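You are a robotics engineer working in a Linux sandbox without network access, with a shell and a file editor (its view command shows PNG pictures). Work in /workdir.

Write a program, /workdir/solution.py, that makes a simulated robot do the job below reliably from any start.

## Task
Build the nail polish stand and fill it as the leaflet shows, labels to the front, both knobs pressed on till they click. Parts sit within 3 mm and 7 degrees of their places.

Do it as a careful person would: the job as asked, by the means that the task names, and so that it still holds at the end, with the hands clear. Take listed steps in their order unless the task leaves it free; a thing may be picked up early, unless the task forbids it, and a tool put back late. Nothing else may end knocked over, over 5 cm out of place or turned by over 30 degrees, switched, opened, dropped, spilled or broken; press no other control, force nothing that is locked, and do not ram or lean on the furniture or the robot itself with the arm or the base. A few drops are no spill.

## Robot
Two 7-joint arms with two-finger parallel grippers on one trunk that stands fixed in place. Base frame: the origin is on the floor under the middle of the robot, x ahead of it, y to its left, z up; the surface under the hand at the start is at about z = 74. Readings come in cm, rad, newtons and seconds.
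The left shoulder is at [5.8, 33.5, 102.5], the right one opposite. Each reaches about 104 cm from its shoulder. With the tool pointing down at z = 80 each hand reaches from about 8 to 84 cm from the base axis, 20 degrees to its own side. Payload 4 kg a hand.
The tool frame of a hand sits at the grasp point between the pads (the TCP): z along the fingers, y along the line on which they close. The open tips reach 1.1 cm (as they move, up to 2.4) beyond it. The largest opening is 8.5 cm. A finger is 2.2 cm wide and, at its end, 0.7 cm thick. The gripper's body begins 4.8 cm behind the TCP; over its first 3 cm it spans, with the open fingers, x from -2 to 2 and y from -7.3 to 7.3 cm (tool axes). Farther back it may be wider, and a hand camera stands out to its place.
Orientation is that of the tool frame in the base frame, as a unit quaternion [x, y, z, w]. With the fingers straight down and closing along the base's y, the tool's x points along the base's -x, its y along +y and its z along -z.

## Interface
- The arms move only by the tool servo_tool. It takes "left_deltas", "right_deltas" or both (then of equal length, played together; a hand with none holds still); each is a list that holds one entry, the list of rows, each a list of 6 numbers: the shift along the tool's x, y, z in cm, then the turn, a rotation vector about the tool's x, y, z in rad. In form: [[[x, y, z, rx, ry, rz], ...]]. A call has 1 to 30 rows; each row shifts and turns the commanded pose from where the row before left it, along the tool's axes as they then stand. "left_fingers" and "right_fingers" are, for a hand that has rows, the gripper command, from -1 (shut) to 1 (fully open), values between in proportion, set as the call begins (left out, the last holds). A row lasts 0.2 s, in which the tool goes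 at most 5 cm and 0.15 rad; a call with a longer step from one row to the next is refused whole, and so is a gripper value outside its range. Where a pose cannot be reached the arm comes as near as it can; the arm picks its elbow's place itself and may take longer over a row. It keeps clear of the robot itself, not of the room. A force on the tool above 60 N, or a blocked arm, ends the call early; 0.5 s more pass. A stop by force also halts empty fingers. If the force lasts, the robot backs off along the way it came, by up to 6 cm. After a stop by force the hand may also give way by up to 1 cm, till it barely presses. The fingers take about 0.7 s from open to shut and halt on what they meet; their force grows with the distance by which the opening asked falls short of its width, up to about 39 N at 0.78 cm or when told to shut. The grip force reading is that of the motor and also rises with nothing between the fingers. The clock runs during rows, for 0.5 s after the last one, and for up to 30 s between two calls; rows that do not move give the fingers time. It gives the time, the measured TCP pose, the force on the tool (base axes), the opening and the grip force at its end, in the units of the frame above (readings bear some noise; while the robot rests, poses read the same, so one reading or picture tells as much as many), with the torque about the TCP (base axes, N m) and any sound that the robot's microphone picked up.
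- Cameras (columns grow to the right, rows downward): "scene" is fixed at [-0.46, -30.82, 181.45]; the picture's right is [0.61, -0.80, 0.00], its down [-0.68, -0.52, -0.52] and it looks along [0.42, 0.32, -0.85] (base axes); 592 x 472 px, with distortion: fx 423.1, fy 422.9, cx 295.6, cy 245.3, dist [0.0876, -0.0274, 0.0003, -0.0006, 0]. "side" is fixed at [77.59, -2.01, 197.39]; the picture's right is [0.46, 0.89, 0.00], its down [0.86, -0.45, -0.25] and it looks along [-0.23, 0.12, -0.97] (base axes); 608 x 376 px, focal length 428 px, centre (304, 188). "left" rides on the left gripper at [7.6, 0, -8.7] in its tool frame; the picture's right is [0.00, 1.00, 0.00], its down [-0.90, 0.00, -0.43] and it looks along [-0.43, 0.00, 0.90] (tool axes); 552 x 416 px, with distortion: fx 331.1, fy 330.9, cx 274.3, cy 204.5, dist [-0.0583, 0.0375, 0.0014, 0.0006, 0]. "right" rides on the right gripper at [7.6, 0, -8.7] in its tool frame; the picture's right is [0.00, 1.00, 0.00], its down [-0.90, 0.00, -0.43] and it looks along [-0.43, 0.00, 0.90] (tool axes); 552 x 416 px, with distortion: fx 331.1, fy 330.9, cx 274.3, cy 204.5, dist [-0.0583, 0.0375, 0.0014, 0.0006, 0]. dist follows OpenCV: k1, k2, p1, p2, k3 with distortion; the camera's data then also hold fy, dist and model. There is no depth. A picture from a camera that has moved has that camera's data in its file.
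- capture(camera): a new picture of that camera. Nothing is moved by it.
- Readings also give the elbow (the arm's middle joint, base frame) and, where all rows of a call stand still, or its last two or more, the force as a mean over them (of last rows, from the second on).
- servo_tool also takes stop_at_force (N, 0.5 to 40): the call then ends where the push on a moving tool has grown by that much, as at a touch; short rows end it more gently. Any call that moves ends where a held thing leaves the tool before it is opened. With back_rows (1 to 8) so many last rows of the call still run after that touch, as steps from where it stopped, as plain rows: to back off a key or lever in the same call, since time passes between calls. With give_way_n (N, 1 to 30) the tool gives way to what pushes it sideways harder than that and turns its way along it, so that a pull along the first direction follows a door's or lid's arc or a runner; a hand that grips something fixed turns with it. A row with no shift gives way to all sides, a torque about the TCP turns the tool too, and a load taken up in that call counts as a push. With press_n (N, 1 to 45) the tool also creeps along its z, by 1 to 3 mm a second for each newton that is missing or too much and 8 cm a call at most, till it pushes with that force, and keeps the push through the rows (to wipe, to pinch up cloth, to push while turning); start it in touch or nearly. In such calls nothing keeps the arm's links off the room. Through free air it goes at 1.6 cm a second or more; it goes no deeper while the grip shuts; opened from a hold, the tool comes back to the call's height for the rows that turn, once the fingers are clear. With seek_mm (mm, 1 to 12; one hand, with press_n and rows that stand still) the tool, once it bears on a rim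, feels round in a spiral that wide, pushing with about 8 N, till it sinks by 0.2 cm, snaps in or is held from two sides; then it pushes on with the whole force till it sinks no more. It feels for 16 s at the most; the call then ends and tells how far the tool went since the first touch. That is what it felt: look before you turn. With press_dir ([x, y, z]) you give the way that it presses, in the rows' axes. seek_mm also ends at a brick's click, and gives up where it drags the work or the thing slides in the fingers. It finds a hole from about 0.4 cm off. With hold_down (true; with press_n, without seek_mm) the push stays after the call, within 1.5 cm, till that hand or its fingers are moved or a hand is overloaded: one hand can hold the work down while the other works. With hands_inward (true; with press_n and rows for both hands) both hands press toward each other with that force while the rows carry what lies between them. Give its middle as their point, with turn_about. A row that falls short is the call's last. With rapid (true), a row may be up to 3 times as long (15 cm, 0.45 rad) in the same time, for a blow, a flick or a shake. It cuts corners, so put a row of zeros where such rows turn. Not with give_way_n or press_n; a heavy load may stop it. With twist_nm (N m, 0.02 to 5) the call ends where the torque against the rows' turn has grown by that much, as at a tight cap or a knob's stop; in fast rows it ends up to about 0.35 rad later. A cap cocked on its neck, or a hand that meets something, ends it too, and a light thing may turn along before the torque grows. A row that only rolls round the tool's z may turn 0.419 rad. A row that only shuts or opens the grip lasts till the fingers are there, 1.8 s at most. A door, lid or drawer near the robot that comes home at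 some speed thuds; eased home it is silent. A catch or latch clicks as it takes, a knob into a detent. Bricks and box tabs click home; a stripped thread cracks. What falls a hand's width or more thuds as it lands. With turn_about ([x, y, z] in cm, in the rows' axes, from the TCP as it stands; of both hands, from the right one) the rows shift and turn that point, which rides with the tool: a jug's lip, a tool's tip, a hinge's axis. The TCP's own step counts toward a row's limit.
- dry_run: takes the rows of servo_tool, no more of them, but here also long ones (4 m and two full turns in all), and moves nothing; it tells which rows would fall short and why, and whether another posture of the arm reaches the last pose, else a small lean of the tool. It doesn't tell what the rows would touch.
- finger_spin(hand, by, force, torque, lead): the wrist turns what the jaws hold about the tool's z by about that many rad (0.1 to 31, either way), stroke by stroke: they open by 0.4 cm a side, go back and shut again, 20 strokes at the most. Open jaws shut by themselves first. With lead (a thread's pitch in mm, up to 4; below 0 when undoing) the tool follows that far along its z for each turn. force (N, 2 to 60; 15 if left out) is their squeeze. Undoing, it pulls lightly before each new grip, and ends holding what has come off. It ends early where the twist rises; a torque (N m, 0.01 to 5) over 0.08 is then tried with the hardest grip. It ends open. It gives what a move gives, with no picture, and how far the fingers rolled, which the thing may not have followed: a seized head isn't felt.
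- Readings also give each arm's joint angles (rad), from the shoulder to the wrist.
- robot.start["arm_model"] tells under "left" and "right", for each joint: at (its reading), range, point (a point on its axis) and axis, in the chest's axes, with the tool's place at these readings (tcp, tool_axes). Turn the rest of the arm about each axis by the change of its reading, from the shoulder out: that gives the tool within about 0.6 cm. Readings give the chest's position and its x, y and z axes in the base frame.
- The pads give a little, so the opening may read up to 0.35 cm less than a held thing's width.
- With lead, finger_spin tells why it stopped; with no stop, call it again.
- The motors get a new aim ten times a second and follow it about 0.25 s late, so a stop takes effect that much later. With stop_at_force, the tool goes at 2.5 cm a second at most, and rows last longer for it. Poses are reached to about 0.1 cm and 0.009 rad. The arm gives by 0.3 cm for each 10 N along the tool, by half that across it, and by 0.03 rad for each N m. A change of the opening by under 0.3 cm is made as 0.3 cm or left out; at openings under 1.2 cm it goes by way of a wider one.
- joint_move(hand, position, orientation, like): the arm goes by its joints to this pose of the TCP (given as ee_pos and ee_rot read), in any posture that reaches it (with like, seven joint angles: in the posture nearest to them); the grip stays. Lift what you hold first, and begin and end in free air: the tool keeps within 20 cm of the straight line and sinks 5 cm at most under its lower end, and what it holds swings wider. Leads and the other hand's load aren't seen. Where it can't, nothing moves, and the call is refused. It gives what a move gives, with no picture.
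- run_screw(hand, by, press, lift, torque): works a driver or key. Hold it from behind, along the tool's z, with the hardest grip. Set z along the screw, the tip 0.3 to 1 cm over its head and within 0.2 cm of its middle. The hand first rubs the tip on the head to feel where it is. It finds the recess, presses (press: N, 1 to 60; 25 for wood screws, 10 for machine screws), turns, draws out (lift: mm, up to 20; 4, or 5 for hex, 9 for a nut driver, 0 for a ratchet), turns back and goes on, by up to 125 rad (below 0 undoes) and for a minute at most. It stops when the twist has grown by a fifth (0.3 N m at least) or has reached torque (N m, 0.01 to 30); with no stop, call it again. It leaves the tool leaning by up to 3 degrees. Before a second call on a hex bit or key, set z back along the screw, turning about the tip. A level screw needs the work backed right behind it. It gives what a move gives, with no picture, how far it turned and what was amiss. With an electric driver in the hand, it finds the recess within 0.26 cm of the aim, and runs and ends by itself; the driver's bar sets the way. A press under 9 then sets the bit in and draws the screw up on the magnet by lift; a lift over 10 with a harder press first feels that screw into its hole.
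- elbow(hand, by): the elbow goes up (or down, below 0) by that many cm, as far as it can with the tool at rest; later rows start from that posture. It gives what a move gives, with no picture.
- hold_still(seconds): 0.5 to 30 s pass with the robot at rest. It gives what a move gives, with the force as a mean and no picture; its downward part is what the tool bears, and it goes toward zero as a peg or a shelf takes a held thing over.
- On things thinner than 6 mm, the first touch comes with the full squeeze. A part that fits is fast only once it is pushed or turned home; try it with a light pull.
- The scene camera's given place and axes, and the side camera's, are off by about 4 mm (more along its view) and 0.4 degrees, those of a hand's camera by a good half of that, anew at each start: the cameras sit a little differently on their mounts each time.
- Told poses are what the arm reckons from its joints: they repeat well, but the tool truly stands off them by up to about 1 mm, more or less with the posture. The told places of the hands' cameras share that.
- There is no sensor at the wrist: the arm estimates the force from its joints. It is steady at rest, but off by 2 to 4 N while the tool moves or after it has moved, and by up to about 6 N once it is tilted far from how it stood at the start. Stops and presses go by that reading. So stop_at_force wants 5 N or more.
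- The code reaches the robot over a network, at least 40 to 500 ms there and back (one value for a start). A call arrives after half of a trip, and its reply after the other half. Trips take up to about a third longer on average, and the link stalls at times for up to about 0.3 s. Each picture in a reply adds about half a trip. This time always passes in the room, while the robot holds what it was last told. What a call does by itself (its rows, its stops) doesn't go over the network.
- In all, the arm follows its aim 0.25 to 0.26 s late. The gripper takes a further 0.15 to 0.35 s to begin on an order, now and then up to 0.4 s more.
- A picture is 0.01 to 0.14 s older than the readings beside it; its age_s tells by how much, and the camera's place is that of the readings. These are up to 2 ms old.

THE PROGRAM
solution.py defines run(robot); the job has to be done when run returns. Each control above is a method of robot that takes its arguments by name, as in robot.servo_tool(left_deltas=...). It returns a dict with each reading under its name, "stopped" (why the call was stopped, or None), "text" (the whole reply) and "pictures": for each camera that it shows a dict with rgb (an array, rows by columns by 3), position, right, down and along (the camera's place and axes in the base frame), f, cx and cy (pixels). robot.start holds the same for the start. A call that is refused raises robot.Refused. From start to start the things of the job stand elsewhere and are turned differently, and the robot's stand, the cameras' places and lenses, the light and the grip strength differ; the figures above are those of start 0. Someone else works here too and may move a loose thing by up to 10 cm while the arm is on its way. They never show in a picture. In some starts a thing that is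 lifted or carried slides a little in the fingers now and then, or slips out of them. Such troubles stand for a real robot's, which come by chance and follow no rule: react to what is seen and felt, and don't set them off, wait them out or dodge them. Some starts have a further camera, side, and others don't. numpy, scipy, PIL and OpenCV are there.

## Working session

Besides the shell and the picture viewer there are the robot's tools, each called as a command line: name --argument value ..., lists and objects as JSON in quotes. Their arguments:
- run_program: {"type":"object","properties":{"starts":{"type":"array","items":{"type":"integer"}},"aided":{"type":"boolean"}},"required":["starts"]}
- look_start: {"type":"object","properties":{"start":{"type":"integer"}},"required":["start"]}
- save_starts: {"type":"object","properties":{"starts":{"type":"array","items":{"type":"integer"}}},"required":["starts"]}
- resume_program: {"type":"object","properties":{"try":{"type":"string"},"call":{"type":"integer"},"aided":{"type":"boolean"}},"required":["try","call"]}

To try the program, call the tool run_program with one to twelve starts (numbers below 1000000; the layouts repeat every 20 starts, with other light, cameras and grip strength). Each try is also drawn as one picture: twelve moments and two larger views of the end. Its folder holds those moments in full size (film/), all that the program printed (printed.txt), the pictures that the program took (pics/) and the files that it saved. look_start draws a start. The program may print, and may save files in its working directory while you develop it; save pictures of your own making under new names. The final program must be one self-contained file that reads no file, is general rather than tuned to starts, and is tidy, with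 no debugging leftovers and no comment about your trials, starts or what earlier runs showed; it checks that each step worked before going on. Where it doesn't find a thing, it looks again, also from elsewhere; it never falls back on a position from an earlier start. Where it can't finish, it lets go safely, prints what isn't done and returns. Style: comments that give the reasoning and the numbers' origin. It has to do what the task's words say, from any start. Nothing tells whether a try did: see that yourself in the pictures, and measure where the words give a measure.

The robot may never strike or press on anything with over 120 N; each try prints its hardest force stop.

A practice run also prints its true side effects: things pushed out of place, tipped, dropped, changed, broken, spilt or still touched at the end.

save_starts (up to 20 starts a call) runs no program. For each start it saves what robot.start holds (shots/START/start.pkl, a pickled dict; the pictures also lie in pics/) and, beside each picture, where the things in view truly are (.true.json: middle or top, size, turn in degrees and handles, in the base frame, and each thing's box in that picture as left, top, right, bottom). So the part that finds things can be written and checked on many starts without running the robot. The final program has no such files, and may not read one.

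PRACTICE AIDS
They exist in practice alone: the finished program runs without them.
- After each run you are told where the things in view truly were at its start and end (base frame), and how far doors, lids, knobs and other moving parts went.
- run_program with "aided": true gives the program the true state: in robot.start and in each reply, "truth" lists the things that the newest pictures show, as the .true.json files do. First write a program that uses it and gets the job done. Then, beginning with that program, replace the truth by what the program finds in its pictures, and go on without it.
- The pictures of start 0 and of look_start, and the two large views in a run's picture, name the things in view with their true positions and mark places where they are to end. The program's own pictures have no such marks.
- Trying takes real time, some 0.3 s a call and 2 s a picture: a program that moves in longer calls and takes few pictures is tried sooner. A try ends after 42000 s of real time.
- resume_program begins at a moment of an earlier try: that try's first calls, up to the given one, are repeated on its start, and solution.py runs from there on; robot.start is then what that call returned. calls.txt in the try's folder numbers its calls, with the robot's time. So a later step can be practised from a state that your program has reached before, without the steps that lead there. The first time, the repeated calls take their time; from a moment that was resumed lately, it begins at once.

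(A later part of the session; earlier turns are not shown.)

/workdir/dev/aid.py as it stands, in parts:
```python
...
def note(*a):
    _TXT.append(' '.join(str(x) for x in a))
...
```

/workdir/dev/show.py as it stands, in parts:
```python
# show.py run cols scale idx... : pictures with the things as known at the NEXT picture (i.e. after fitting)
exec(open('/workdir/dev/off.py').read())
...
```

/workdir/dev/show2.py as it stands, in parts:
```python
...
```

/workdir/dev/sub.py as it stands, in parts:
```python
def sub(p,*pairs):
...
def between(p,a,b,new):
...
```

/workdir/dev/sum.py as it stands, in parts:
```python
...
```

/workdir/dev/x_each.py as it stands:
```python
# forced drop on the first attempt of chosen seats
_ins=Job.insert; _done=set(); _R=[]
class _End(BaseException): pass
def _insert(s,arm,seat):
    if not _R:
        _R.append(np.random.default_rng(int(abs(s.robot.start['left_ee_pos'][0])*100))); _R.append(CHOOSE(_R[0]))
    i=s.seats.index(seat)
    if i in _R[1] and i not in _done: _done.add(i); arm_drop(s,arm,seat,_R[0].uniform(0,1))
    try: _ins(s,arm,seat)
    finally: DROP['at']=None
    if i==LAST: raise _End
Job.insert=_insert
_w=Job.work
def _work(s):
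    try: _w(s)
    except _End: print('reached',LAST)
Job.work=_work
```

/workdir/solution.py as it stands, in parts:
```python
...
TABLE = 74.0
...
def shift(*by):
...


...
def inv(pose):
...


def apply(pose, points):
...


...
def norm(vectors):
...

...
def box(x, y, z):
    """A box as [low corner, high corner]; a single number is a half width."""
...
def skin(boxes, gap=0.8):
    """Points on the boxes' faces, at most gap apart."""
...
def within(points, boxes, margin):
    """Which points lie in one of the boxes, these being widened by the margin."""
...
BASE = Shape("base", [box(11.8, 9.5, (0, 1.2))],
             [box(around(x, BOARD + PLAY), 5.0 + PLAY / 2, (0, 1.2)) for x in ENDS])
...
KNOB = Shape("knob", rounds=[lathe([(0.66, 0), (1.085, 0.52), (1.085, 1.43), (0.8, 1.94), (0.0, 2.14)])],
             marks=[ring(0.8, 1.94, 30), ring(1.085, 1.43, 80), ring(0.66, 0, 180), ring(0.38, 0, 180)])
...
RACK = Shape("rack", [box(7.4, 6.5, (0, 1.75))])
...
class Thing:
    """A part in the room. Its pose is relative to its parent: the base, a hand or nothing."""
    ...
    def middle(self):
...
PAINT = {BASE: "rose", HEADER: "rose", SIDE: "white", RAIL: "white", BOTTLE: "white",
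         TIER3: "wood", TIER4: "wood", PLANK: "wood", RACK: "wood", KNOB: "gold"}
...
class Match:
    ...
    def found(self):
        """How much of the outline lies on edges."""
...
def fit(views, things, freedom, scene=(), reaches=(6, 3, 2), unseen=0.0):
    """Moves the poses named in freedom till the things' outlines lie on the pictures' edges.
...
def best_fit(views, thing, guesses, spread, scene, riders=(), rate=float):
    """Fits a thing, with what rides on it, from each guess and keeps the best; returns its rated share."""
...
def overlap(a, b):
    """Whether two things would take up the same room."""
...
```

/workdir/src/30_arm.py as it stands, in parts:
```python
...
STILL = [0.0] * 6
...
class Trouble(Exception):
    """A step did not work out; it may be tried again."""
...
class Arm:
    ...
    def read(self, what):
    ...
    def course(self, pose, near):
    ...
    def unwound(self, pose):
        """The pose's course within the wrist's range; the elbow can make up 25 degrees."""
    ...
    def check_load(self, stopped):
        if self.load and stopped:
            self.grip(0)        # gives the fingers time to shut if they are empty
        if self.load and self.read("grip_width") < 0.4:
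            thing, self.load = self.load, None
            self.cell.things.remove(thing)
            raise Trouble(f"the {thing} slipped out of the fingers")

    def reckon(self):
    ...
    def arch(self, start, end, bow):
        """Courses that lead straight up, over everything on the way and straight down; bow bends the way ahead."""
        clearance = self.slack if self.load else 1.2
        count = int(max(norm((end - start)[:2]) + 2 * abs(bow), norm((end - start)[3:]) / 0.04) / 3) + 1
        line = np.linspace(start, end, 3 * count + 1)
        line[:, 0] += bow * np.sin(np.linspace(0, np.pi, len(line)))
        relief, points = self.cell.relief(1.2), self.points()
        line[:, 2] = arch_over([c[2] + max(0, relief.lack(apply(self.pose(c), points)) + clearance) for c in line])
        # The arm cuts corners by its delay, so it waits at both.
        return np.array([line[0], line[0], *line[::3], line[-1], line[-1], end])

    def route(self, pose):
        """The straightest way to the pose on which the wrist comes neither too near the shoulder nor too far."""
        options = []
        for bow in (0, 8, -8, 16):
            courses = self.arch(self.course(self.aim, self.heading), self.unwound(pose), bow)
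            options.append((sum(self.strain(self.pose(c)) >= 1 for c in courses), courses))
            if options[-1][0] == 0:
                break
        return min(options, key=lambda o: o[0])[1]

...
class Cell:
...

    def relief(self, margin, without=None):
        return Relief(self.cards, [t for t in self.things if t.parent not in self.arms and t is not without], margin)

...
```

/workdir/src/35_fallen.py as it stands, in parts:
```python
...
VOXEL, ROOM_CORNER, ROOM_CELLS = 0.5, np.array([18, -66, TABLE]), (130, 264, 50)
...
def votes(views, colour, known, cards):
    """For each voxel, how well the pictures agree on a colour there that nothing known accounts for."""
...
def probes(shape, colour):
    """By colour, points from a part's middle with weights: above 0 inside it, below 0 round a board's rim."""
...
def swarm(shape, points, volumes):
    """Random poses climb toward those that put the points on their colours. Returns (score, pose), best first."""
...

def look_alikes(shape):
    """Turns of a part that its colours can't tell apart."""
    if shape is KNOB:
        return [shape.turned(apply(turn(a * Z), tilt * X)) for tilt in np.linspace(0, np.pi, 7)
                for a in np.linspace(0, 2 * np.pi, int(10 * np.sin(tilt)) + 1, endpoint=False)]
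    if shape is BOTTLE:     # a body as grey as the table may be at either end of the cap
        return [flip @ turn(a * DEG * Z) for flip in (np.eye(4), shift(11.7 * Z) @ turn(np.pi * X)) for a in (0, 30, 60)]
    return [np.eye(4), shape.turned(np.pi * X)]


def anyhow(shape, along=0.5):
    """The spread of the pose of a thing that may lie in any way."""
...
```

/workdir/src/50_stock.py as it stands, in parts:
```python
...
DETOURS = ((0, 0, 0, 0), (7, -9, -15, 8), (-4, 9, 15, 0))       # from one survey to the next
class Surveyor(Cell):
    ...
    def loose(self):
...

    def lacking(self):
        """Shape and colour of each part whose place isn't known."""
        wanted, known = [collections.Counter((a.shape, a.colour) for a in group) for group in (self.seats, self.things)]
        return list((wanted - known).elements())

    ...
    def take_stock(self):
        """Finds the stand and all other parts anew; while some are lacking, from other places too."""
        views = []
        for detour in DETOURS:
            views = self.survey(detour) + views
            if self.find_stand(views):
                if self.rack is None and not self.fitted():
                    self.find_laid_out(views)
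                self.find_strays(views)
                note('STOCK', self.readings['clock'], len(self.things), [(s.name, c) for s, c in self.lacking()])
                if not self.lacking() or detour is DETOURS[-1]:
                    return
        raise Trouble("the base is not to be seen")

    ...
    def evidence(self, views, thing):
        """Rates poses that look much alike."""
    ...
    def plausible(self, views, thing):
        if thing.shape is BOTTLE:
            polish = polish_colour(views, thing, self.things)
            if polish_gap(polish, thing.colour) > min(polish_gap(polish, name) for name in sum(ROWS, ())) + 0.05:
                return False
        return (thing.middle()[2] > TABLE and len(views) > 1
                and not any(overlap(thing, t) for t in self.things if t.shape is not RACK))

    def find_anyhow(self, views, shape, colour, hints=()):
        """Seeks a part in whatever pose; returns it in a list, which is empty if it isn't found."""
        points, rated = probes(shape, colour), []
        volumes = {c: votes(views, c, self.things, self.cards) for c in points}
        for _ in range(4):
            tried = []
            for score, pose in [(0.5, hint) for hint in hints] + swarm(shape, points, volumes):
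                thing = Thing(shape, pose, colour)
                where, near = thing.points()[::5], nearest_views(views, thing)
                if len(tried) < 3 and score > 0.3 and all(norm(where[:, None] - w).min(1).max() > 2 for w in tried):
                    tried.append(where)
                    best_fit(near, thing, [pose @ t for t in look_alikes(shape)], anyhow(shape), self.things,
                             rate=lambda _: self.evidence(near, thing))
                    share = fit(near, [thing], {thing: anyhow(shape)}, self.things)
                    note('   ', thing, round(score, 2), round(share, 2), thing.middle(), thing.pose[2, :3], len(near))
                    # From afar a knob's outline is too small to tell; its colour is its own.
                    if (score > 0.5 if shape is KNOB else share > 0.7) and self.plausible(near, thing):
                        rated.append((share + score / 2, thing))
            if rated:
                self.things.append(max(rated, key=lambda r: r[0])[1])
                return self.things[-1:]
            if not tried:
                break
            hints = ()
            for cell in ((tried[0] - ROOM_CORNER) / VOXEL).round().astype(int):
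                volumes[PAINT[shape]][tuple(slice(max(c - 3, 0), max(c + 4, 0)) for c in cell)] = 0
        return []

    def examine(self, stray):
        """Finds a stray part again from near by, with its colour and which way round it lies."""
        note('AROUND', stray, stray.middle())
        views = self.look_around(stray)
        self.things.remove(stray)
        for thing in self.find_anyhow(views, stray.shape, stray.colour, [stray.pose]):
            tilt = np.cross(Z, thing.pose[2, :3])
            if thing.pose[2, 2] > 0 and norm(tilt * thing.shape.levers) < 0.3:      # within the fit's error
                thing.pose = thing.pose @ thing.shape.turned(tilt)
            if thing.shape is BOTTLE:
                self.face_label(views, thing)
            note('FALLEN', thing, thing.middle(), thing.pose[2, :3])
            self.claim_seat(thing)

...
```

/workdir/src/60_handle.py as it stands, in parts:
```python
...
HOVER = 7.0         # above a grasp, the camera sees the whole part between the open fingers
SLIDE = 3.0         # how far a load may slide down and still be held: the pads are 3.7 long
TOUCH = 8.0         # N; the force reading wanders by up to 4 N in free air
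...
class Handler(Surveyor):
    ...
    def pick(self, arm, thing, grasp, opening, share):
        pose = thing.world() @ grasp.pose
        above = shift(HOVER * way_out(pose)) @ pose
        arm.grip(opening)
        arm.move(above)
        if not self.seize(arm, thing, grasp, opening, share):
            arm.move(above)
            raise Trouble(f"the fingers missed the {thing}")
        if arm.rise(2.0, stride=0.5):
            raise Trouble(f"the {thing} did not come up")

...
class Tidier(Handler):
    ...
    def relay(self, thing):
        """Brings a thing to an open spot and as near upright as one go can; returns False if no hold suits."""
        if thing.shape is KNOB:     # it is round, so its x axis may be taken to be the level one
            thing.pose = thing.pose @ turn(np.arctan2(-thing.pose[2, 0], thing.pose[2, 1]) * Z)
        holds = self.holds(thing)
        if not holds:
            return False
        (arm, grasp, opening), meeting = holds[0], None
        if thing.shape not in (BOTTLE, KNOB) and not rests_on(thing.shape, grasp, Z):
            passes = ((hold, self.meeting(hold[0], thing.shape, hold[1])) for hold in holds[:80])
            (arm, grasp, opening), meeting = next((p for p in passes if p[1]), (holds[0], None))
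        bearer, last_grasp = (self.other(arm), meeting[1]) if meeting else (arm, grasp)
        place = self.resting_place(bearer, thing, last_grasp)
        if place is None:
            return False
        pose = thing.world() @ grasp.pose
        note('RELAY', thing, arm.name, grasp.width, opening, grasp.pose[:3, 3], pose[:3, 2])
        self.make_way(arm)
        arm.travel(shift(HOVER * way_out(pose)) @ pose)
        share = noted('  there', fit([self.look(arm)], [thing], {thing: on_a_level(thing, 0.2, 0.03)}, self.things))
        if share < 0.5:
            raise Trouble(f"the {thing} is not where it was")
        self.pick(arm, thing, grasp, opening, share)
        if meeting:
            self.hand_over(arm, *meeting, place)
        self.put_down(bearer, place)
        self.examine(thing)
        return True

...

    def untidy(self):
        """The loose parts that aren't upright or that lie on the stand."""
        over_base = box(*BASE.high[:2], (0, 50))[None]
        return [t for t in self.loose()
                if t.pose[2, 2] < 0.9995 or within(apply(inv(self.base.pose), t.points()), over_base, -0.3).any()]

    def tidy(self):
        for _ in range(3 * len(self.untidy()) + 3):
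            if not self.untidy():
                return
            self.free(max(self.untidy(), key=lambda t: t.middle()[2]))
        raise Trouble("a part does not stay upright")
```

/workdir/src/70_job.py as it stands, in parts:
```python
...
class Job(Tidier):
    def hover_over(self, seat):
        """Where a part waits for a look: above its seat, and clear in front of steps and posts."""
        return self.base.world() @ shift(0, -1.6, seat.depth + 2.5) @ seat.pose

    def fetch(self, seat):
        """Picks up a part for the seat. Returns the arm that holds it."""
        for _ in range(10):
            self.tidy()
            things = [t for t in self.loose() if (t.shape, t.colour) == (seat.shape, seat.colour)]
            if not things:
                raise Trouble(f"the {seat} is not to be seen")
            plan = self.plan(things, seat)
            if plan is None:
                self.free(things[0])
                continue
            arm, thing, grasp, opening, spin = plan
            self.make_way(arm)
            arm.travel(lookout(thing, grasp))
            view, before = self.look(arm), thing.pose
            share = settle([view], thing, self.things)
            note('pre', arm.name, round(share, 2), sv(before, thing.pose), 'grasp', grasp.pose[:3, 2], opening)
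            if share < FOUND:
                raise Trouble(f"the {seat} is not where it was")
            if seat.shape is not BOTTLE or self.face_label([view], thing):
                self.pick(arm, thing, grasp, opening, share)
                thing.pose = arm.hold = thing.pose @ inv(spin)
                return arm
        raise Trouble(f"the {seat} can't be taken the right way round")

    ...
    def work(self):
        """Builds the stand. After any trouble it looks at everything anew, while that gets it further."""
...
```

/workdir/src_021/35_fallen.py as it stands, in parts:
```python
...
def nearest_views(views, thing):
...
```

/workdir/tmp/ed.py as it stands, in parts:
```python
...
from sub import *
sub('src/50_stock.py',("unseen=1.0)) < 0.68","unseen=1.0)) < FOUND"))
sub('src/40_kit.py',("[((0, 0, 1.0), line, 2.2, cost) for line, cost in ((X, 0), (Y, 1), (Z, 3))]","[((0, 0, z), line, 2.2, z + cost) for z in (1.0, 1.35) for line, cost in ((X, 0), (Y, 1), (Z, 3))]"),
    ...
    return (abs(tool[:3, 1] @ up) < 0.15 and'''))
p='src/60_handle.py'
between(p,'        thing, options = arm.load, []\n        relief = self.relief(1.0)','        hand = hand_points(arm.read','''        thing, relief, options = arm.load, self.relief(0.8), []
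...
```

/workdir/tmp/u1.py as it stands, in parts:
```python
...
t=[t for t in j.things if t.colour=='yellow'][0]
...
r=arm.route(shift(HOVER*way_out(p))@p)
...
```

```bash
cd /workdir; sed -n '/pic 65 /,/pic 72 /p' runs/025_start92/notes.txt | cut -c1-190; echo; sed -n '/pic 73 /,/pic 77 /p' runs/025_start89/notes.txt | cut -c1-190; python3 dev/show2.py 3 0.8 025_92:66n 025_92:67 025_92:68n 025_92:70n 025_89:74 025_89:75n
```

```text
  pic 65 left look_around
    side 0.5 0.92 [64.045  6.097 84.778] [-0.003  0.001  1.000] 2
    side 0.39 0.92 [64.045  6.097 84.778] [-0.003  0.001  1.000] 2
    side 0.36 0.31 [62.305  7.830 84.277] [-0.071 -0.975  0.210] 2
FALLEN side [64.045  6.097 84.778] [-0.000  0.000  1.000]
  pic 66 left fetch
pre left 0.94 [ 0.039 -0.005 -0.020  0.041  0.015 -0.106] grasp [ 0.000  0.174 -0.985] 2.7
grip 0.89 24.6 [-0.050  0.035 -0.034 -0.165  0.202  0.374]
  pic 67 left seize
closed 0.92
SHORT insert left [-0.200  0.200 -0.600 -0.200 -0.500  0.000] [0.876, 0.716, 0.314, 1.4, -0.421, 0.979, -1.95]
SHORT insert left [-0.200  0.100 -0.500 -0.600 -0.300  0.000] [0.883, 0.714, 0.318, 1.408, -0.417, 0.969, -1.951]
SHORT rise left [ 0.100  0.100  1.200  0.800  1.000 -0.100] [0.846, 0.625, 0.363, 0.745, -0.351, 1.71, -2.147]
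  pic 68 left measure
  load 0.43 [-0.065 -0.007  0.025 -1.328 -0.160 -0.073] 1.0
  loose 0.43 0.66 [ -0.147  -0.002   0.662  -0.353 -13.647   0.578]
SLID
  stand 0.93 [ 0.050 -0.033  0.035 -0.017] lean [0.205]
  ! 758.2 servo stopped in row 2 (left hand): the force on the tool changed by as much as was asked; the commanded pose now lies on the row's line, as far along as the tool got 
  pic 69 left measure
  load 0.64 [-0.095 -0.014  0.043  0.056 -1.071  0.040] 1.0
  loose 0.64 0.74 [-0.080 -0.005  0.045  0.008 -4.397 -0.038]
SLID
  stand 0.93 [0.006 0.010 0.020 0.006] lean [0.060]
  ! 765.5 servo stopped in row 3 (left hand): the force on the tool changed by as much as was asked; the commanded pose now lies on the row's line, as far along as the tool got 
  pic 70 left measure
  load 0.72 [-0.011 -0.024  0.030  0.199  0.021  0.043] 1.0
  loose 0.72 0.74 [-0.082 -0.022  0.167  0.166  0.828  0.006]
  stand 0.93 [ 0.006 -0.005  0.000  0.012] lean [-0.036]
  ! 772.2 servo stopped in row 2 (left hand): the force on the tool changed by as much as was asked; the commanded pose now lies on the row's line, as far along as the tool got 
  pic 71 left measure
  load 0.71 [-0.043 -0.122  0.056  0.413  0.231 -0.025] 1.0
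  loose 0.71 0.72 [-0.076 -0.123  0.134  0.413  0.657 -0.020]
  stand 0.93 [-0.005  0.029  0.019 -0.001] lean [-0.050]
  ! 779.2 servo stopped in row 3 (left hand): the force on the tool changed by as much as was asked; the commanded pose now lies on the row's line, as far along as the tool got 
  pic 72 left measure

  pic 73 left fetch
pre left 0.95 [ 0.019 -0.026  0.017  0.054  0.001  0.073] grasp [ 0.000  0.174 -0.985] 2.7
grip 0.91 22.7 [-0.011  0.042 -0.022 -0.190  0.097 -0.298]
  pic 74 left seize
closed 0.92
  pic 75 left measure
  load 0.36 [-0.035  0.046  0.031 -1.397 -1.325 -0.141] 1.0
  loose 0.36 0.91 [ 0.390  0.089  2.079 -0.272  0.277 -0.227]
SLID
  stand 0.92 [-0.030  0.005  0.013 -0.045] lean [0.113]
    align 6 0.032
lowered [-0.018 -0.035 -0.043 -0.023 -0.035 -0.060] [1.800 0.100 2.100]
  pic 76 left measure
  load 0.91 [ 0.020 -0.049  0.001 -0.210  0.399 -0.007] 1.0
  stand 0.93 [-0.005 -0.065 -0.014  0.154] lean [0.057]
SEEN 0 [ 0.015 -0.038 -0.064 -0.012 -0.038 -0.005]
  pic 77 left insert
```

View /workdir/tmp/a.png

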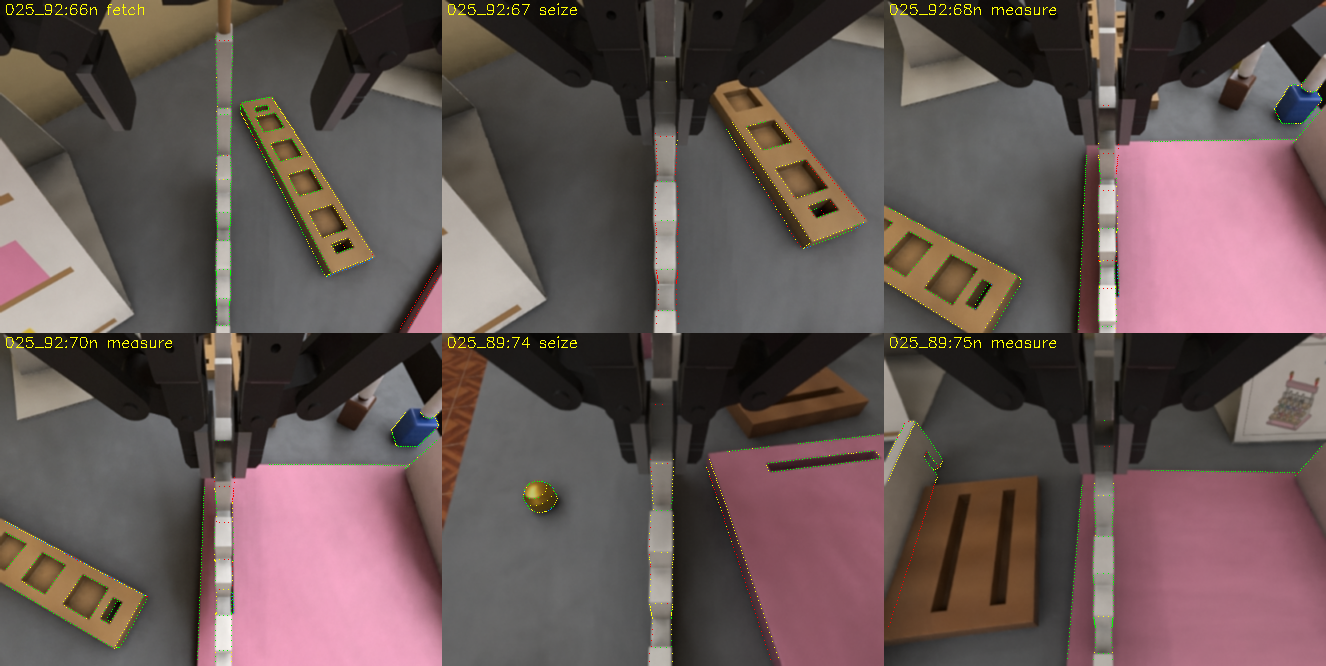

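```bash
cd /workdir && sed -n '/STOCK 1225/,/STOCK 1530/p;/STOCK 1844/,/STOCK 2047/p' runs/025_start89/notes.txt | grep -v "  pic\|tier 0\.[0-9]* 0\.[0-9]* \[\|^stand" | tr '\n' '|' | sed 's/|  still/ /g' | tr '|' '\n' | cut -c1-190; python3 dev/show2.py 4 0.6 025_89:141 025_89:142 025_89:144 025_89:145 025_89:164 025_89:166 025_89:229 025_89:231
```

```text
STOCK 1225.2 20 [('four-well tier', None)]
  in place side 0.92 0.03
  in place side 0.85 0.03
  in place three-well tier 0.96 0.05  0.99  0.99  0.99  0.96  0.95  0.95  0.93  0.93  0.89  0.82  0.84  0.93  0.55  0.58  0.96
    knob 0.93 0.64 [34.136 21.709 74.520] [0.893 0.274 0.357] 6
    knob 0.92 0.84 [43.198 29.918 74.849] [0.041 0.029 0.999] 6
AROUND knob [34.136 21.709 74.520]
    knob 0.5 0.95 [34.101 21.754 74.986] [ 0.018 -0.001  1.000] 5
AROUND knob [43.198 29.918 74.849]
    knob 0.5 0.92 [43.066 29.889 74.998] [ 0.005 -0.006  1.000] 5
    knob 0.67 0.84 [34.067 21.773 74.991] [-0.010 -0.007  1.000] 3
FALLEN knob [34.067 21.773 74.991] [-0.000 -0.000  1.000]
suspect four-well tier None 0.509680235221252
AROUND four-well tier [52.427 10.649 84.287]
suspect knob None 0.9231906738446599
AROUND knob [43.000 29.916 75.195]
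    knob 0.5 0.92 [43.075 29.895 75.005] [0.005 0.012 1.000] 5
    knob 0.33 0.55 [ 42.866 -55.408  79.254] [ 0.664 -0.232  0.711] 1
    knob 0.33 0.63 [ 42.147 -61.463  79.121] [ 0.643  0.220 -0.733] 1
    knob 0.33 0.59 [ 42.284 -50.023  79.640] [ 0.552 -0.253  0.795] 1
    knob 0.33 0.63 [ 43.018 -60.760  78.872] [-0.264  0.701  0.663] 1
    knob 0.33 0.64 [ 42.896 -61.348  78.854] [0.532 0.575 0.621] 1
    knob 0.33 0.65 [ 41.003 -50.423  79.995] [ 0.507 -0.850 -0.145] 1
    knob 0.33 0.62 [ 42.706 -50.008  79.707] [-0.626 -0.063  0.777] 1
    knob 0.33 0.63 [ 40.763 -44.724  80.876] [-0.582  0.160  0.797] 1
    knob 0.33 0.51 [ 43.360 -65.538  78.485] [-0.291  0.674  0.679] 1
STOCK 1530.0 19 [('four-well tier', None), ('knob', None)]
STOCK 1844.3 20 [('knob', None)]
    knob 0.9 0.76 [43.136 29.912 74.863] [-0.024 -0.109  0.994] 6
  in place side 0.94 0.02
  in place side 0.93 0.03
  in place three-well tier 0.96 0.05
  in place four-well tier 0.93 0.05  0.99  0.99  0.98  0.91  0.95  0.94  0.88  0.92  0.95  0.88  0.86  0.88  0.8  1.0
AROUND knob [43.136 29.912 74.863]
    knob 0.5 0.93 [43.068 29.896 75.001] [-0.006 -0.013  1.000] 5
    knob 0.32 0.39 [ 42.200 -59.999  78.782] [-0.313  0.745 -0.589] 1
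    knob 0.32 0.71 [ 43.009 -65.489  78.432] [0.373 0.924 0.088] 1
    knob 0.32 0.52 [ 42.649 -65.489  78.429] [0.942 0.331 0.051] 1
    knob 0.3 0.44 [ 41.796 -54.543  79.709] [ 0.588 -0.148 -0.795] 1
suspect knob None 0.8964872358999421
AROUND knob [43.084 29.993 75.007]
    knob 0.5 0.95 [43.061 29.903 75.000] [-0.004 -0.007  1.000] 5
    knob 0.33 0.63 [ 42.392 -59.254  78.995] [-0.821  0.518 -0.239] 1
    knob 0.33 0.59 [ 42.854 -65.353  78.464] [ 0.691  0.717 -0.090] 1
    knob 0.32 0.46 [ 41.661 -54.296  79.504] [ 0.760 -0.529  0.379] 1
    knob 0.33 0.57 [ 42.466 -65.479  78.487] [ 0.899 -0.431 -0.081] 1
    knob 0.32 0.57 [ 41.073 -54.323  79.334] [ 0.450 -0.846  0.288] 1
    knob 0.32 0.59 [ 42.443 -64.217  78.534] [ 0.291  0.941 -0.173] 1
    knob 0.32 0.63 [ 41.460 -54.250  79.448] [-0.050  0.898  0.438] 1
    knob 0.32 0.53 [ 41.105 -48.861  79.878] [ 0.655  0.756 -0.010] 1
    knob 0.31 0.6 [ 40.998 -43.195  80.418] [ 0.981 -0.116  0.158] 1
STOCK 2047.1 20 [('knob', None)]
```

View /workdir/tmp/a.png

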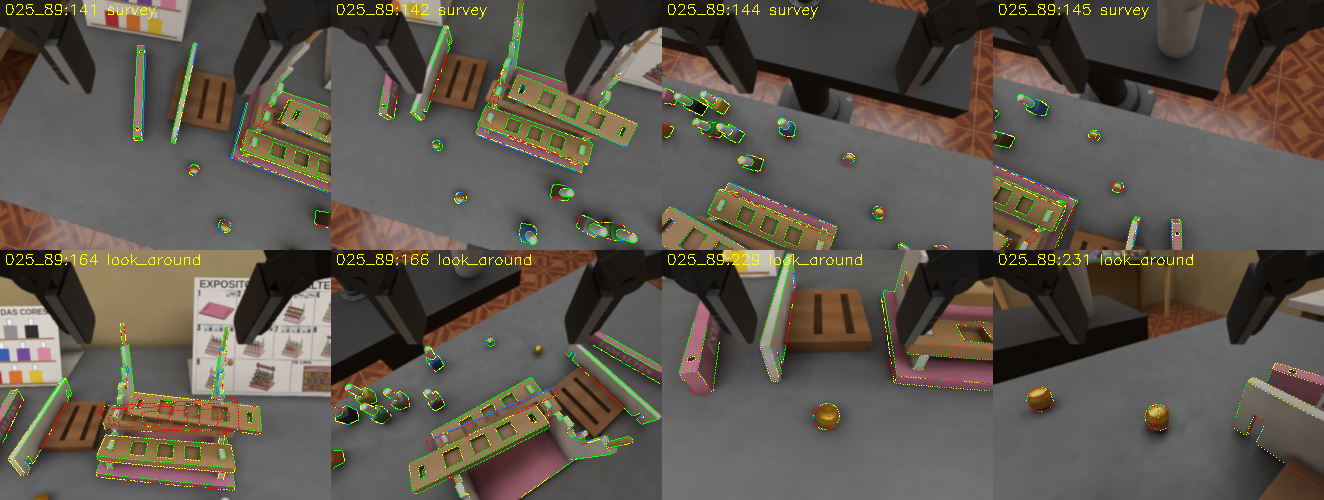

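```bash
cd /workdir && python3 - <<'E'
exec(open('dev/sub.py').read())
p='src/50_stock.py'
between(p,'    def find_anyhow(','    def examine(','''    def find_anyhow(self, views, shape, colour, hints=()):
        """Seeks a part in whatever pose; returns it in a list, which is empty if it isn't found."""
        points, rated = probes(shape, colour), []
        volumes = {c: votes(views, c, self.things, self.cards) for c in points}
        for attempt in range(4):
            guesses = distinct(shape, swarm(shape, points, volumes))
            for score, pose in guesses + [(0.5, hint) for hint in hints if attempt == 0]:
                thing = Thing(shape, pose, colour)
                near = nearest_views(views, thing)
                if len(near) < 2:
                    continue
                best_fit(near, thing, [pose @ t for t in look_alikes(shape)], anyhow(shape), self.things,
                         rate=lambda _: self.evidence(near, thing))
                share = fit(near, [thing], {thing: anyhow(shape)}, self.things)
                note('   ', thing, round(score, 2), round(share, 2), thing.middle(), thing.pose[2, :3], len(near))
                # From afar a knob's outline is too small to tell; its colour is its own.
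                if (score > 0.5 or share > 0.85 if shape is KNOB else share > 0.7) and self.plausible(near, thing):
                    rated.append((share + score / 2, thing))
            if rated:
                self.things.append(max(rated, key=lambda r: r[0])[1])
                return self.things[-1:]
            if not guesses:
                break
            # The next swarm is kept off the place that misled this one.
            for cell in ((apply(guesses[0][1], shape.skin) - ROOM_CORNER) / VOXEL).round().astype(int):
                volumes[PAINT[shape]][tuple(slice(max(c - 3, 0), max(c + 4, 0)) for c in cell)] = 0
        return []

''')
sub(p,("""        return (thing.middle()[2] > TABLE and len(views) > 1
                and not any(overlap(thing, t) for t in self.things if t.shape is not RACK))
""","""        return thing.middle()[2] > TABLE and not any(overlap(thing, t) for t in self.things if t.shape is not RACK)
"""),
("""                if not self.lacking() or detour is DETOURS[-1]:
""","""                # What is lacking may lie under what has fallen.
                if not self.lacking() or self.untidy() or detour is DETOURS[-1]:
"""),
("""    def lacking(self):""","""    def untidy(self):
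        \"\"\"The loose parts that aren't upright or that lie on the stand.\"\"\"
        over_base = box(*BASE.high[:2], (0, 50))[None]
        return [t for t in self.loose()
                if t.pose[2, 2] < 0.9995 or within(apply(inv(self.base.pose), t.points()), over_base, -0.3).any()]

    def lacking(self):"""))
sub('src/35_fallen.py',("def look_alikes(shape):",'''def distinct(shape, rated):
    """Of (score, pose), best first, the three best that differ by more than 2 cm somewhere."""
    out, points = [], shape.skin[::5]
    for score, pose in rated:
        if len(out) < 3 and score > 0.3:
            if all(norm(apply(pose, points)[:, None] - apply(other, points)).min(1).max() > 2 for _, other in out):
                out.append((score, pose))
    return out


def look_alikes(shape):'''))
p='src/60_handle.py'
between(p,'    def untidy(self):','    def tidy(','')
sub(p,("SLIDE = 3.0 ","SLIDE = 3.5 "),
('''            raise Trouble(f"the fingers missed the {thing}")''','''            raise self.lose(thing, "was not between the fingers")'''),
('''            raise Trouble(f"the {thing} is not where it was")''','''            raise self.lose(thing, "is not where it was")'''))
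p='src/70_job.py'
sub(p,('''raise Trouble(f"the {seat} is not where it was")''','''raise self.lose(thing, "is not where it was")'''),
("shift(0, -1.6, seat.depth + 2.5)","shift(0, -1.6, seat.depth + SLIDE)"))
p='src/30_arm.py'
sub(p,('''            self.cell.things.remove(thing)
            raise Trouble(f"the {thing} slipped out of the fingers")
''','''            raise self.cell.lose(thing, "slipped out of the fingers")
'''),
('''    def relief(self, margin''','''    def lose(self, thing, why):
        """Forgets where a thing is, so that it is sought anew. Returns the Trouble to raise."""
        self.things.remove(thing)
        return Trouble(f"the {thing} {why}")

    def relief(self, margin'''),
('''straight down; bow bends the way ahead."""''','''straight down; bow is added midway."""'''),
("""        count = int(max(norm((end - start)[:2]) + 2 * abs(bow), norm((end - start)[3:]) / 0.04) / 3) + 1
        line = np.linspace(start, end, 3 * count + 1)
        line[:, 0] += bow * np.sin(np.linspace(0, np.pi, len(line)))
""","""        way = np.abs(end - start) + 2 * np.abs(bow)
        count = 3 * int(max(norm(way[:2]), norm(way[3:]) / 0.04) / 3) + 4
        line = np.linspace(start, end, count) + np.outer(np.sin(np.linspace(0, np.pi, count)), bow)
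"""),
('''on which the wrist comes neither too near the shoulder nor too far."""
        options = []
        for bow in (0, 8, -8, 16):
            courses = self.arch(self.course(self.aim, self.heading), self.unwound(pose), bow)
''','''that is in reach all along; if need be the hand stands upright midway."""
        start, end, options = self.course(self.aim, self.heading), self.unwound(pose), []
        for bow in [STILL] + [np.r_[x, 0, 0, 0, -(start + end)[4:] / 2] for x in (0, 8, -8)]:
            courses = self.arch(start, end, bow)
'''))
E
python3 tmp/u1.py | cut -c1-70 | tr '\n' ' ' | grep -o "\] [012]\.[0-9]* " | tr -d '\n]'; 
(cat src/*.py dev/aid.py dev/drop.py; sed 's/uniform(0,1)/uniform(0.3,1)/' dev/x_each.py; echo "LAST=99; CHOOSE=lambda r:[r.integers(6,9),r.integers(9,16),16,r.integers(17,19)]") > solution.py
```

```text
 0.84  0.8  0.8  0.85  0.86  0.87  0.88  0.9  0.92  0.89  0.81 
```

run_program --starts '[83,90]' --aided true

```text
start 83: the program ran to its end; ended at 2374 s after 1011 calls; force stops 0; side effects: none; picture: runs/026_start83/film.png
truly, at the start (base frame, cm): stand base middle [38.4, -8.0, 74.6], turned 180.0 degrees; stepped side middle [49.6, 11.1, 85.4], turned -95.0 degrees; stepped side middle [50.0, 15.1, 85.4], turned -95.0 degrees; back rail middle [50.2, 19.6, 77.0], turned -5.0 degrees; header sign middle [43.9, 29.7, 75.7], turned -6.0 degrees; three-well tier middle [42.9, -38.0, 74.7], turned -86.0 degrees; sealed polish middle [33.3, -52.1, 77.8], turned -108.0 degrees; sealed polish middle [35.7, -39.0, 77.8], turned -85.0 degrees; sealed polish middle [27.8, -26.6, 77.8], turned -103.0 degrees; four-well tier middle [58.5, -33.3, 74.7], turned -95.0 degrees; sealed polish middle [36.3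, -28.1, 77.8], turned -89.0 degrees; sealed polish middle [29.2, -21.8, 77.8], turned -86.0 degrees; sealed polish middle [33.1, -46.8, 77.8], turned -96.0 degrees; sealed polish middle [27.4, -43.2, 77.8], turned -64.0 degrees; three-well tier middle [50.4, -36.7, 74.7], turned -86.0 degrees; sealed polish middle [35.1, -20.9, 77.8], turned -105.0 degrees
truly, at the end (base frame, cm): stand base middle [38.4, -8.0, 74.6], turned 180.0 degrees; stepped side middle [28.9, -8.1, 84.8], turned 180.0 degrees; stepped side middle [48.0, -8.2, 84.8], turned 180.0 degrees; back rail middle [38.4, -14.4, 85.2], turned 0.0 degrees; header sign middle [43.9, 29.7, 75.7], turned -6.0 degrees; three-well tier middle [38.4, -11.0, 84.1], turned 0.0 degrees; sealed polish middle [43.1, -1.8, 81.8], turned 179.0 degrees; sealed polish middle [38.5, -1.8, 81.8], turned 179.0 degrees; sealed polish middle [30.5, 7.1, 75.3], turned 36.0 degrees; four-well tier middle [38.5, -6.4, 81.1], turned 180.0 degrees; sealed polish middle [45.4, -6.4, 84.8], turned 180.0 degrees; sealed polish middle [40.8, -6.4, 84.8], turned -180.0 degrees; sealed polish middle [36.1, -6.3, 84.8], turned 180.0 degrees; sealed polish middle [31.6, -6.3, 84.8], turned -180.0 degrees; three-well tier middle [38.5, -1.8, 78.1], turned 0.0 degrees; sealed polish middle [43.1, -11.0, 87.8], turned 180.0 degrees
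Looking anew: the grey bottle slipped out of the fingers.
Looking anew: the yellow bottle slipped out of the fingers.
Looking anew: the yellow bottle is not to be seen.
Looking anew: the yellow bottle is not to be seen.
Not in place: yellow bottle, header, knob, knob

start 90: the program ran to its end; ended at 2160 s after 1081 calls; force stops 0; side effects: none; picture: runs/026_start90/film.png
truly, at the start (base frame, cm): stand base middle [46.8, 7.2, 74.6], turned -179.0 degrees; stepped side middle [48.9, 26.5, 85.4], turned -92.0 degrees; stepped side middle [49.0, 30.5, 85.4], turned -92.0 degrees; back rail middle [49.0, 35.0, 77.0], turned -2.0 degrees; header sign middle [36.3, 41.5, 75.7], turned 178.0 degrees; three-well tier middle [40.8, -27.4, 74.7], turned -93.0 degrees; sealed polish middle [31.8, -35.3, 77.8], turned -91.0 degrees; sealed polish middle [34.4, -25.2, 77.8], turned -89.0 degrees; sealed polish middle [28.8, -14.1, 77.8], turned -72.0 degrees; four-well tier middle [57.2, -29.6, 74.7], turned -92.0 degrees; sealed polish middle [40.7, -9.5, 77.8], turned -94.0 degrees; sealed polish middle [26.0, -3.6, 77.8], turned -87.0 degrees; sealed polish middle [29.9, -30.7, 77.8], turned -102.0 degrees; sealed polish middle [28.0, -23.5, 77.8], turned -97.0 degrees; three-well tier middle [49.6, -21.7, 74.7], turned -94.0 degrees; sealed polish middle [46.6, -6.4, 77.8], turned -99.0 degrees
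truly, at the end (base frame, cm): stand base middle [46.8, 7.2, 74.6], turned -179.0 degrees; stepped side middle [37.3, 6.8, 84.8], turned -179.0 degrees; stepped side middle [56.3, 7.1, 84.8], turned -179.0 degrees; back rail middle [46.9, 0.7, 85.2], turned 1.0 degrees; header sign middle [47.0, -0.7, 92.9], turned 1.0 degrees; three-well tier middle [46.8, 4.1, 84.1], turned 1.0 degrees; sealed polish middle [51.3, 13.4, 81.8], turned -180.0 degrees; sealed polish middle [46.6, 13.4, 81.8], turned -179.0 degrees; sealed polish middle [42.2, 13.3, 81.8], turned -179.0 degrees; four-well tier middle [46.8, 8.8, 81.1], turned -179.0 degrees; sealed polish middle [53.7, 8.9, 84.8], turned -179.0 degrees; sealed polish middle [49.1, 8.8, 84.8], turned -179.0 degrees; sealed polish middle [44.5, 8.8, 84.8], turned -179.0 degrees; sealed polish middle [39.8, 8.6, 84.8], turned -179.0 degrees; three-well tier middle [46.7, 13.3, 78.1], turned -179.0 degrees; sealed polish middle [51.3, 4.2, 87.8], turned -179.0 degrees
Looking anew: the black bottle slipped out of the fingers.
Looking anew: the red bottle slipped out of the fingers.
Looking anew: the header slipped out of the fingers.
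Looking anew: the knob slipped out of the fingers.
Looking anew: the knob is not to be seen.
Looking anew: stopped in row 2 (left hand): the arm was blocked (hand on something outside); the commanded pose is now the measured one.
Not in place: knob
```

```bash
cd /workdir; python3 dev/sum.py 026
```

```text
-- 026_start83

STOCK 97.2 21 []@13 | 
RELAY brown bottle left 1.45 3.25 [-0.002 -0.001  7.217] [-0.002  0.000 -1.000]@43 | brown:closed 0.74@45 | 
DOWN brown bottle [60.000 -2.000 77.800] [0.000 0.000 1.000]@45 | 
FALLEN brown bottle [60.035 -2.061 77.771] [-0.000  0.000  1.000]@50 | 
FALLEN forced grey bottle [ 37.214 -14.382  95.046]@57 | 
TROUBLE the grey bottle slipped out of the fingers 521.5@57 | 
FALLEN grey bottle [38.547 -2.689 81.920] [ 0.161  0.603 -0.781]@76 | 
STOCK 664.5 21 []@76 | 
RELAY grey bottle left 2.6 4.4 [0.000 1.769 2.128] [-0.017 -0.773 -0.634]@76 | 
DOWN grey bottle [36.000 12.000 75.290] [0.000 1.000 0.000]@78 | 
FALLEN grey bottle [36.074 12.052 75.307] [-0.000  1.000 -0.002]@83 | 
RELAY grey bottle left 2.6 4.4 [0.000 1.365 3.335] [-0.168 -0.621 -0.766]@83 | 
DOWN grey bottle [36.000 14.000 77.800] [0.000 0.000 1.000]@85 | 
FALLEN grey bottle [36.035 14.043 77.812] [-0.000 -0.000  1.000]@90 | 
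FALLEN forced yellow bottle [33.161 -3.534 96.093]@132 | 
TROUBLE the yellow bottle slipped out of the fingers 1229.6@132 | 
STOCK 1394.6 20 [('bottle', 'yellow')]@151 | 
STOCK 1568.4 20 [('bottle', 'yellow')]@170 | 
STOCK 1742.7 20 [('bottle', 'yellow')]@189 | 
TROUBLE the yellow bottle is not to be seen 1742.7@189 | 
STOCK 1950.3 20 [('bottle', 'yellow')]@213 | 
STOCK 2179.2 20 [('bottle', 'yellow')]@237 | 
STOCK 2346.6 20 [('bottle', 'yellow')]@256 | 
TROUBLE the yellow bottle is not to be seen 2346.6@256
-- 026_start90

STOCK 72.0 21 []@13 | 
RELAY brown bottle left 2.6 4.4 [-0.003 -0.000  3.970] [-0.002  0.000 -1.000]@43 | 
DOWN brown bottle [ 52.000 -12.000  77.800] [0.000 0.000 1.000]@45 | 
FALLEN brown bottle [ 51.925 -12.081  77.809] [-0.000 -0.000  1.000]@50 | 
FALLEN forced black bottle [42.144  5.599 92.049]@62 | 
TROUBLE the black bottle slipped out of the fingers 519.5@62 | 
FALLEN black bottle [42.122  5.579 88.631] [0.000 0.000 1.000]@81 | 
STOCK 648.0 21 []@81 | 
RELAY black bottle left 2.6 4.4 [0.000 0.000 3.970] [-0.000 -0.000 -1.000]@81 | 
DOWN black bottle [ 52.000 -12.000  77.800] [0.000 0.000 1.000]@83 | 
FALLEN black bottle [ 52.062 -12.108  77.798] [0.000 0.000 1.000]@88 | 
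FALLEN forced red bottle [44.688 -1.720 97.959]@115 | 
TROUBLE the red bottle slipped out of the fingers 957.6@115 | 
FALLEN red bottle [ 45.485 -17.498  75.273] [-1.000 -0.013  0.005]@134 | 
STOCK 1071.9 21 []@134 | 
RELAY red bottle right 2.6 4.4 [-1.528 -0.000  3.094] [ 0.225  0.446 -0.866]@134 | 
DOWN red bottle [ 46.000 -16.000  77.800] [0.000 0.000 1.000]@136 | 
SHORT rise right [ 2.400 -0.000  4.400 -0.000  0.400 -0.100] [-2.681, -0.833, -3.063, 0.764, 0.066, 2.049, 0.253]@139 | 
FALLEN red bottle [ 45.917 -16.012  77.801] [0.000 0.000 1.000]@141 | 
FALLEN forced header [41.225 22.633 89.876]@159 | 
TROUBLE the header slipped out of the fingers 1316.2@159 | 
FALLEN header [40.783 21.581 74.816] [-0.001  1.000 -0.001]@178 | 
FALLEN knob [37.867 25.509 75.034] [-0.000 -0.000  1.000]@183 | 
STOCK 1485.7 21 []@183 | 
RELAY header right 3.4 5.2 [-6.297  1.891  1.700] [ 0.174  0.002 -0.985]@184 | 
HAND header right [ 0.074  0.708 -0.702] [ 0.075 -0.707 -0.703]@186 | 
DOWN header [26.000  6.000 75.700] [0.000 0.000 1.000]@189 | 
SHORT dry left [13.900  5.900 95.900  0.000 -0.000 -0.500] [22.300 -5.500 95.800  1.300  0.000 -0.500] 0.91@190 | 
SHORT look_around left [ 0.300  0.800 -0.200  2.300  0.000  3.900] [0.929, 0.298, -1.08, 2.157, 0.768, 1.246, 0.674]@190 | 
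SHORT look_around left [ 0.700  2.000 -0.400  5.600  0.000  9.700] [0.929, 0.3, -1.08, 2.157, 0.768, 1.246, 0.674]@190 | 
SHORT dry left [14.200  5.700 95.900  0.000 -0.000 -0.500] [22.300 -5.500 95.800  1.300 -0.000 -0.500] 0.9@190 | 
SHORT look_around left [ 0.500  1.100 -0.300  3.100  0.000  5.400] [0.929, 0.3, -1.08, 2.157, 0.768, 1.246, 0.674]@190 | 
SHORT look_around left [ 0.800  2.300 -0.500  6.300  0.000 10.900] [0.929, 0.3, -1.08, 2.157, 0.768, 1.246, 0.674]@190 | 
SHORT rise left [ 1.000 -0.100  1.600  0.100  0.000 -0.000] [0.651, 0.047, -1.19, 1.932, 0.548, 1.395, 1.107]@190 | 
SHORT rise left [ 1.400 -0.000  2.600 -0.200  0.400 -0.100] [-2.356, -0.754, -3.056, 0.855, -0.117, 2.051, -0.108]@192 | 
FALLEN header [26.079  5.987 75.691] [-0.000  0.000  1.000]@194 | in header 0.93 0.31@199 | press 15 snap | 
SHORT rise left [-0.100 -0.000  0.600 -0.000  0.200  0.100] [0.161, 0.661, -1.232, 1.389, 0.618, 1.515, 0.202]@203 | 
FALLEN forced knob [51.974  6.874 96.851]@206 | 
TROUBLE the knob slipped out of the fingers 1767.8@206 | 
STOCK 1880.5 20 [('knob', None)]@222 | 
STOCK 2000.8 20 [('knob', None)]@238 | 
STOCK 2131.9 20 [('knob', None)]@254 | 
TROUBLE the knob is not to be seen 2131.9@254 | 
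SHORT dry left [ 76.100   5.300 104.000   5.000   0.000  -0.500] [ 48.000  46.000 107.000   0.300  -0.000   0.100] 2.0@254 | 
TROUBLE stopped in row 2 (left hand): the arm was blocked (hand on something outside); the commanded pose is now the measured one 2142.7@254
```

```bash
cd /workdir; sed -n '/TROUBLE the yellow bottle slipped/,/STOCK/p' runs/026_start83/notes.txt | grep -v "  pic\|in place\|still" | cut -c1-150 | head -32; sed -n '/TROUBLE the knob slipped/,/STOCK/p' runs/026_start90/notes.txt | grep -v "  pic\|in place\|still" | cut -c1-150; python3 dev/show2.py 3 0.8 026_83:135r 026_83:137r 026_83:147r 026_90:209r 026_90:210r 026_90:217r
```

```text
TROUBLE the yellow bottle slipped out of the fingers 1229.6
stand 0.95 [38.417 -7.999 74.002]
    yellow bottle 0.49 0.93 [30.445  7.080 75.258] [-1.000 -0.001  0.009] 5
    yellow bottle 0.47 0.93 [30.445  7.080 75.258] [ 0.001 -1.000  0.009] 5
    yellow bottle 0.42 0.93 [30.445  7.080 75.259] [-0.000  1.000  0.009] 5
    yellow bottle 0.49 0.93 [30.445  7.081 75.258] [-1.000 -0.001  0.009] 5
    yellow bottle 0.47 0.93 [30.445  7.080 75.258] [ 0.001 -1.000  0.009] 5
    yellow bottle 0.42 0.93 [30.445  7.080 75.259] [-0.000  1.000  0.009] 5
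suspect bottle yellow 0.48565641740767357
AROUND yellow bottle [30.393  7.055 75.527]
    yellow bottle 0.62 0.97 [30.484  7.117 75.310] [-0.010 -1.000 -0.004] 5
    yellow bottle 0.48 0.97 [30.484  7.117 75.310] [ 1.000 -0.010 -0.004] 5
    yellow bottle 0.45 0.57 [30.613  7.175 75.540] [-0.909  0.408 -0.088] 5
    yellow bottle 0.5 0.97 [30.484  7.117 75.310] [-1.000  0.010 -0.004] 5
STOCK 1394.6 20 [('bottle', 'yellow')]
TROUBLE the knob slipped out of the fingers 1767.8
stand 0.96 [46.720  7.138 74.049]
    knob 0.71 0.9 [77.518  1.618 75.161] [ 0.397 -0.915 -0.070] 6
AROUND knob [77.518  1.618 75.161]
suspect knob None 0.7088211535966671
AROUND knob [76.756  1.501 75.783]
STOCK 1880.5 20 [('knob', None)]
```

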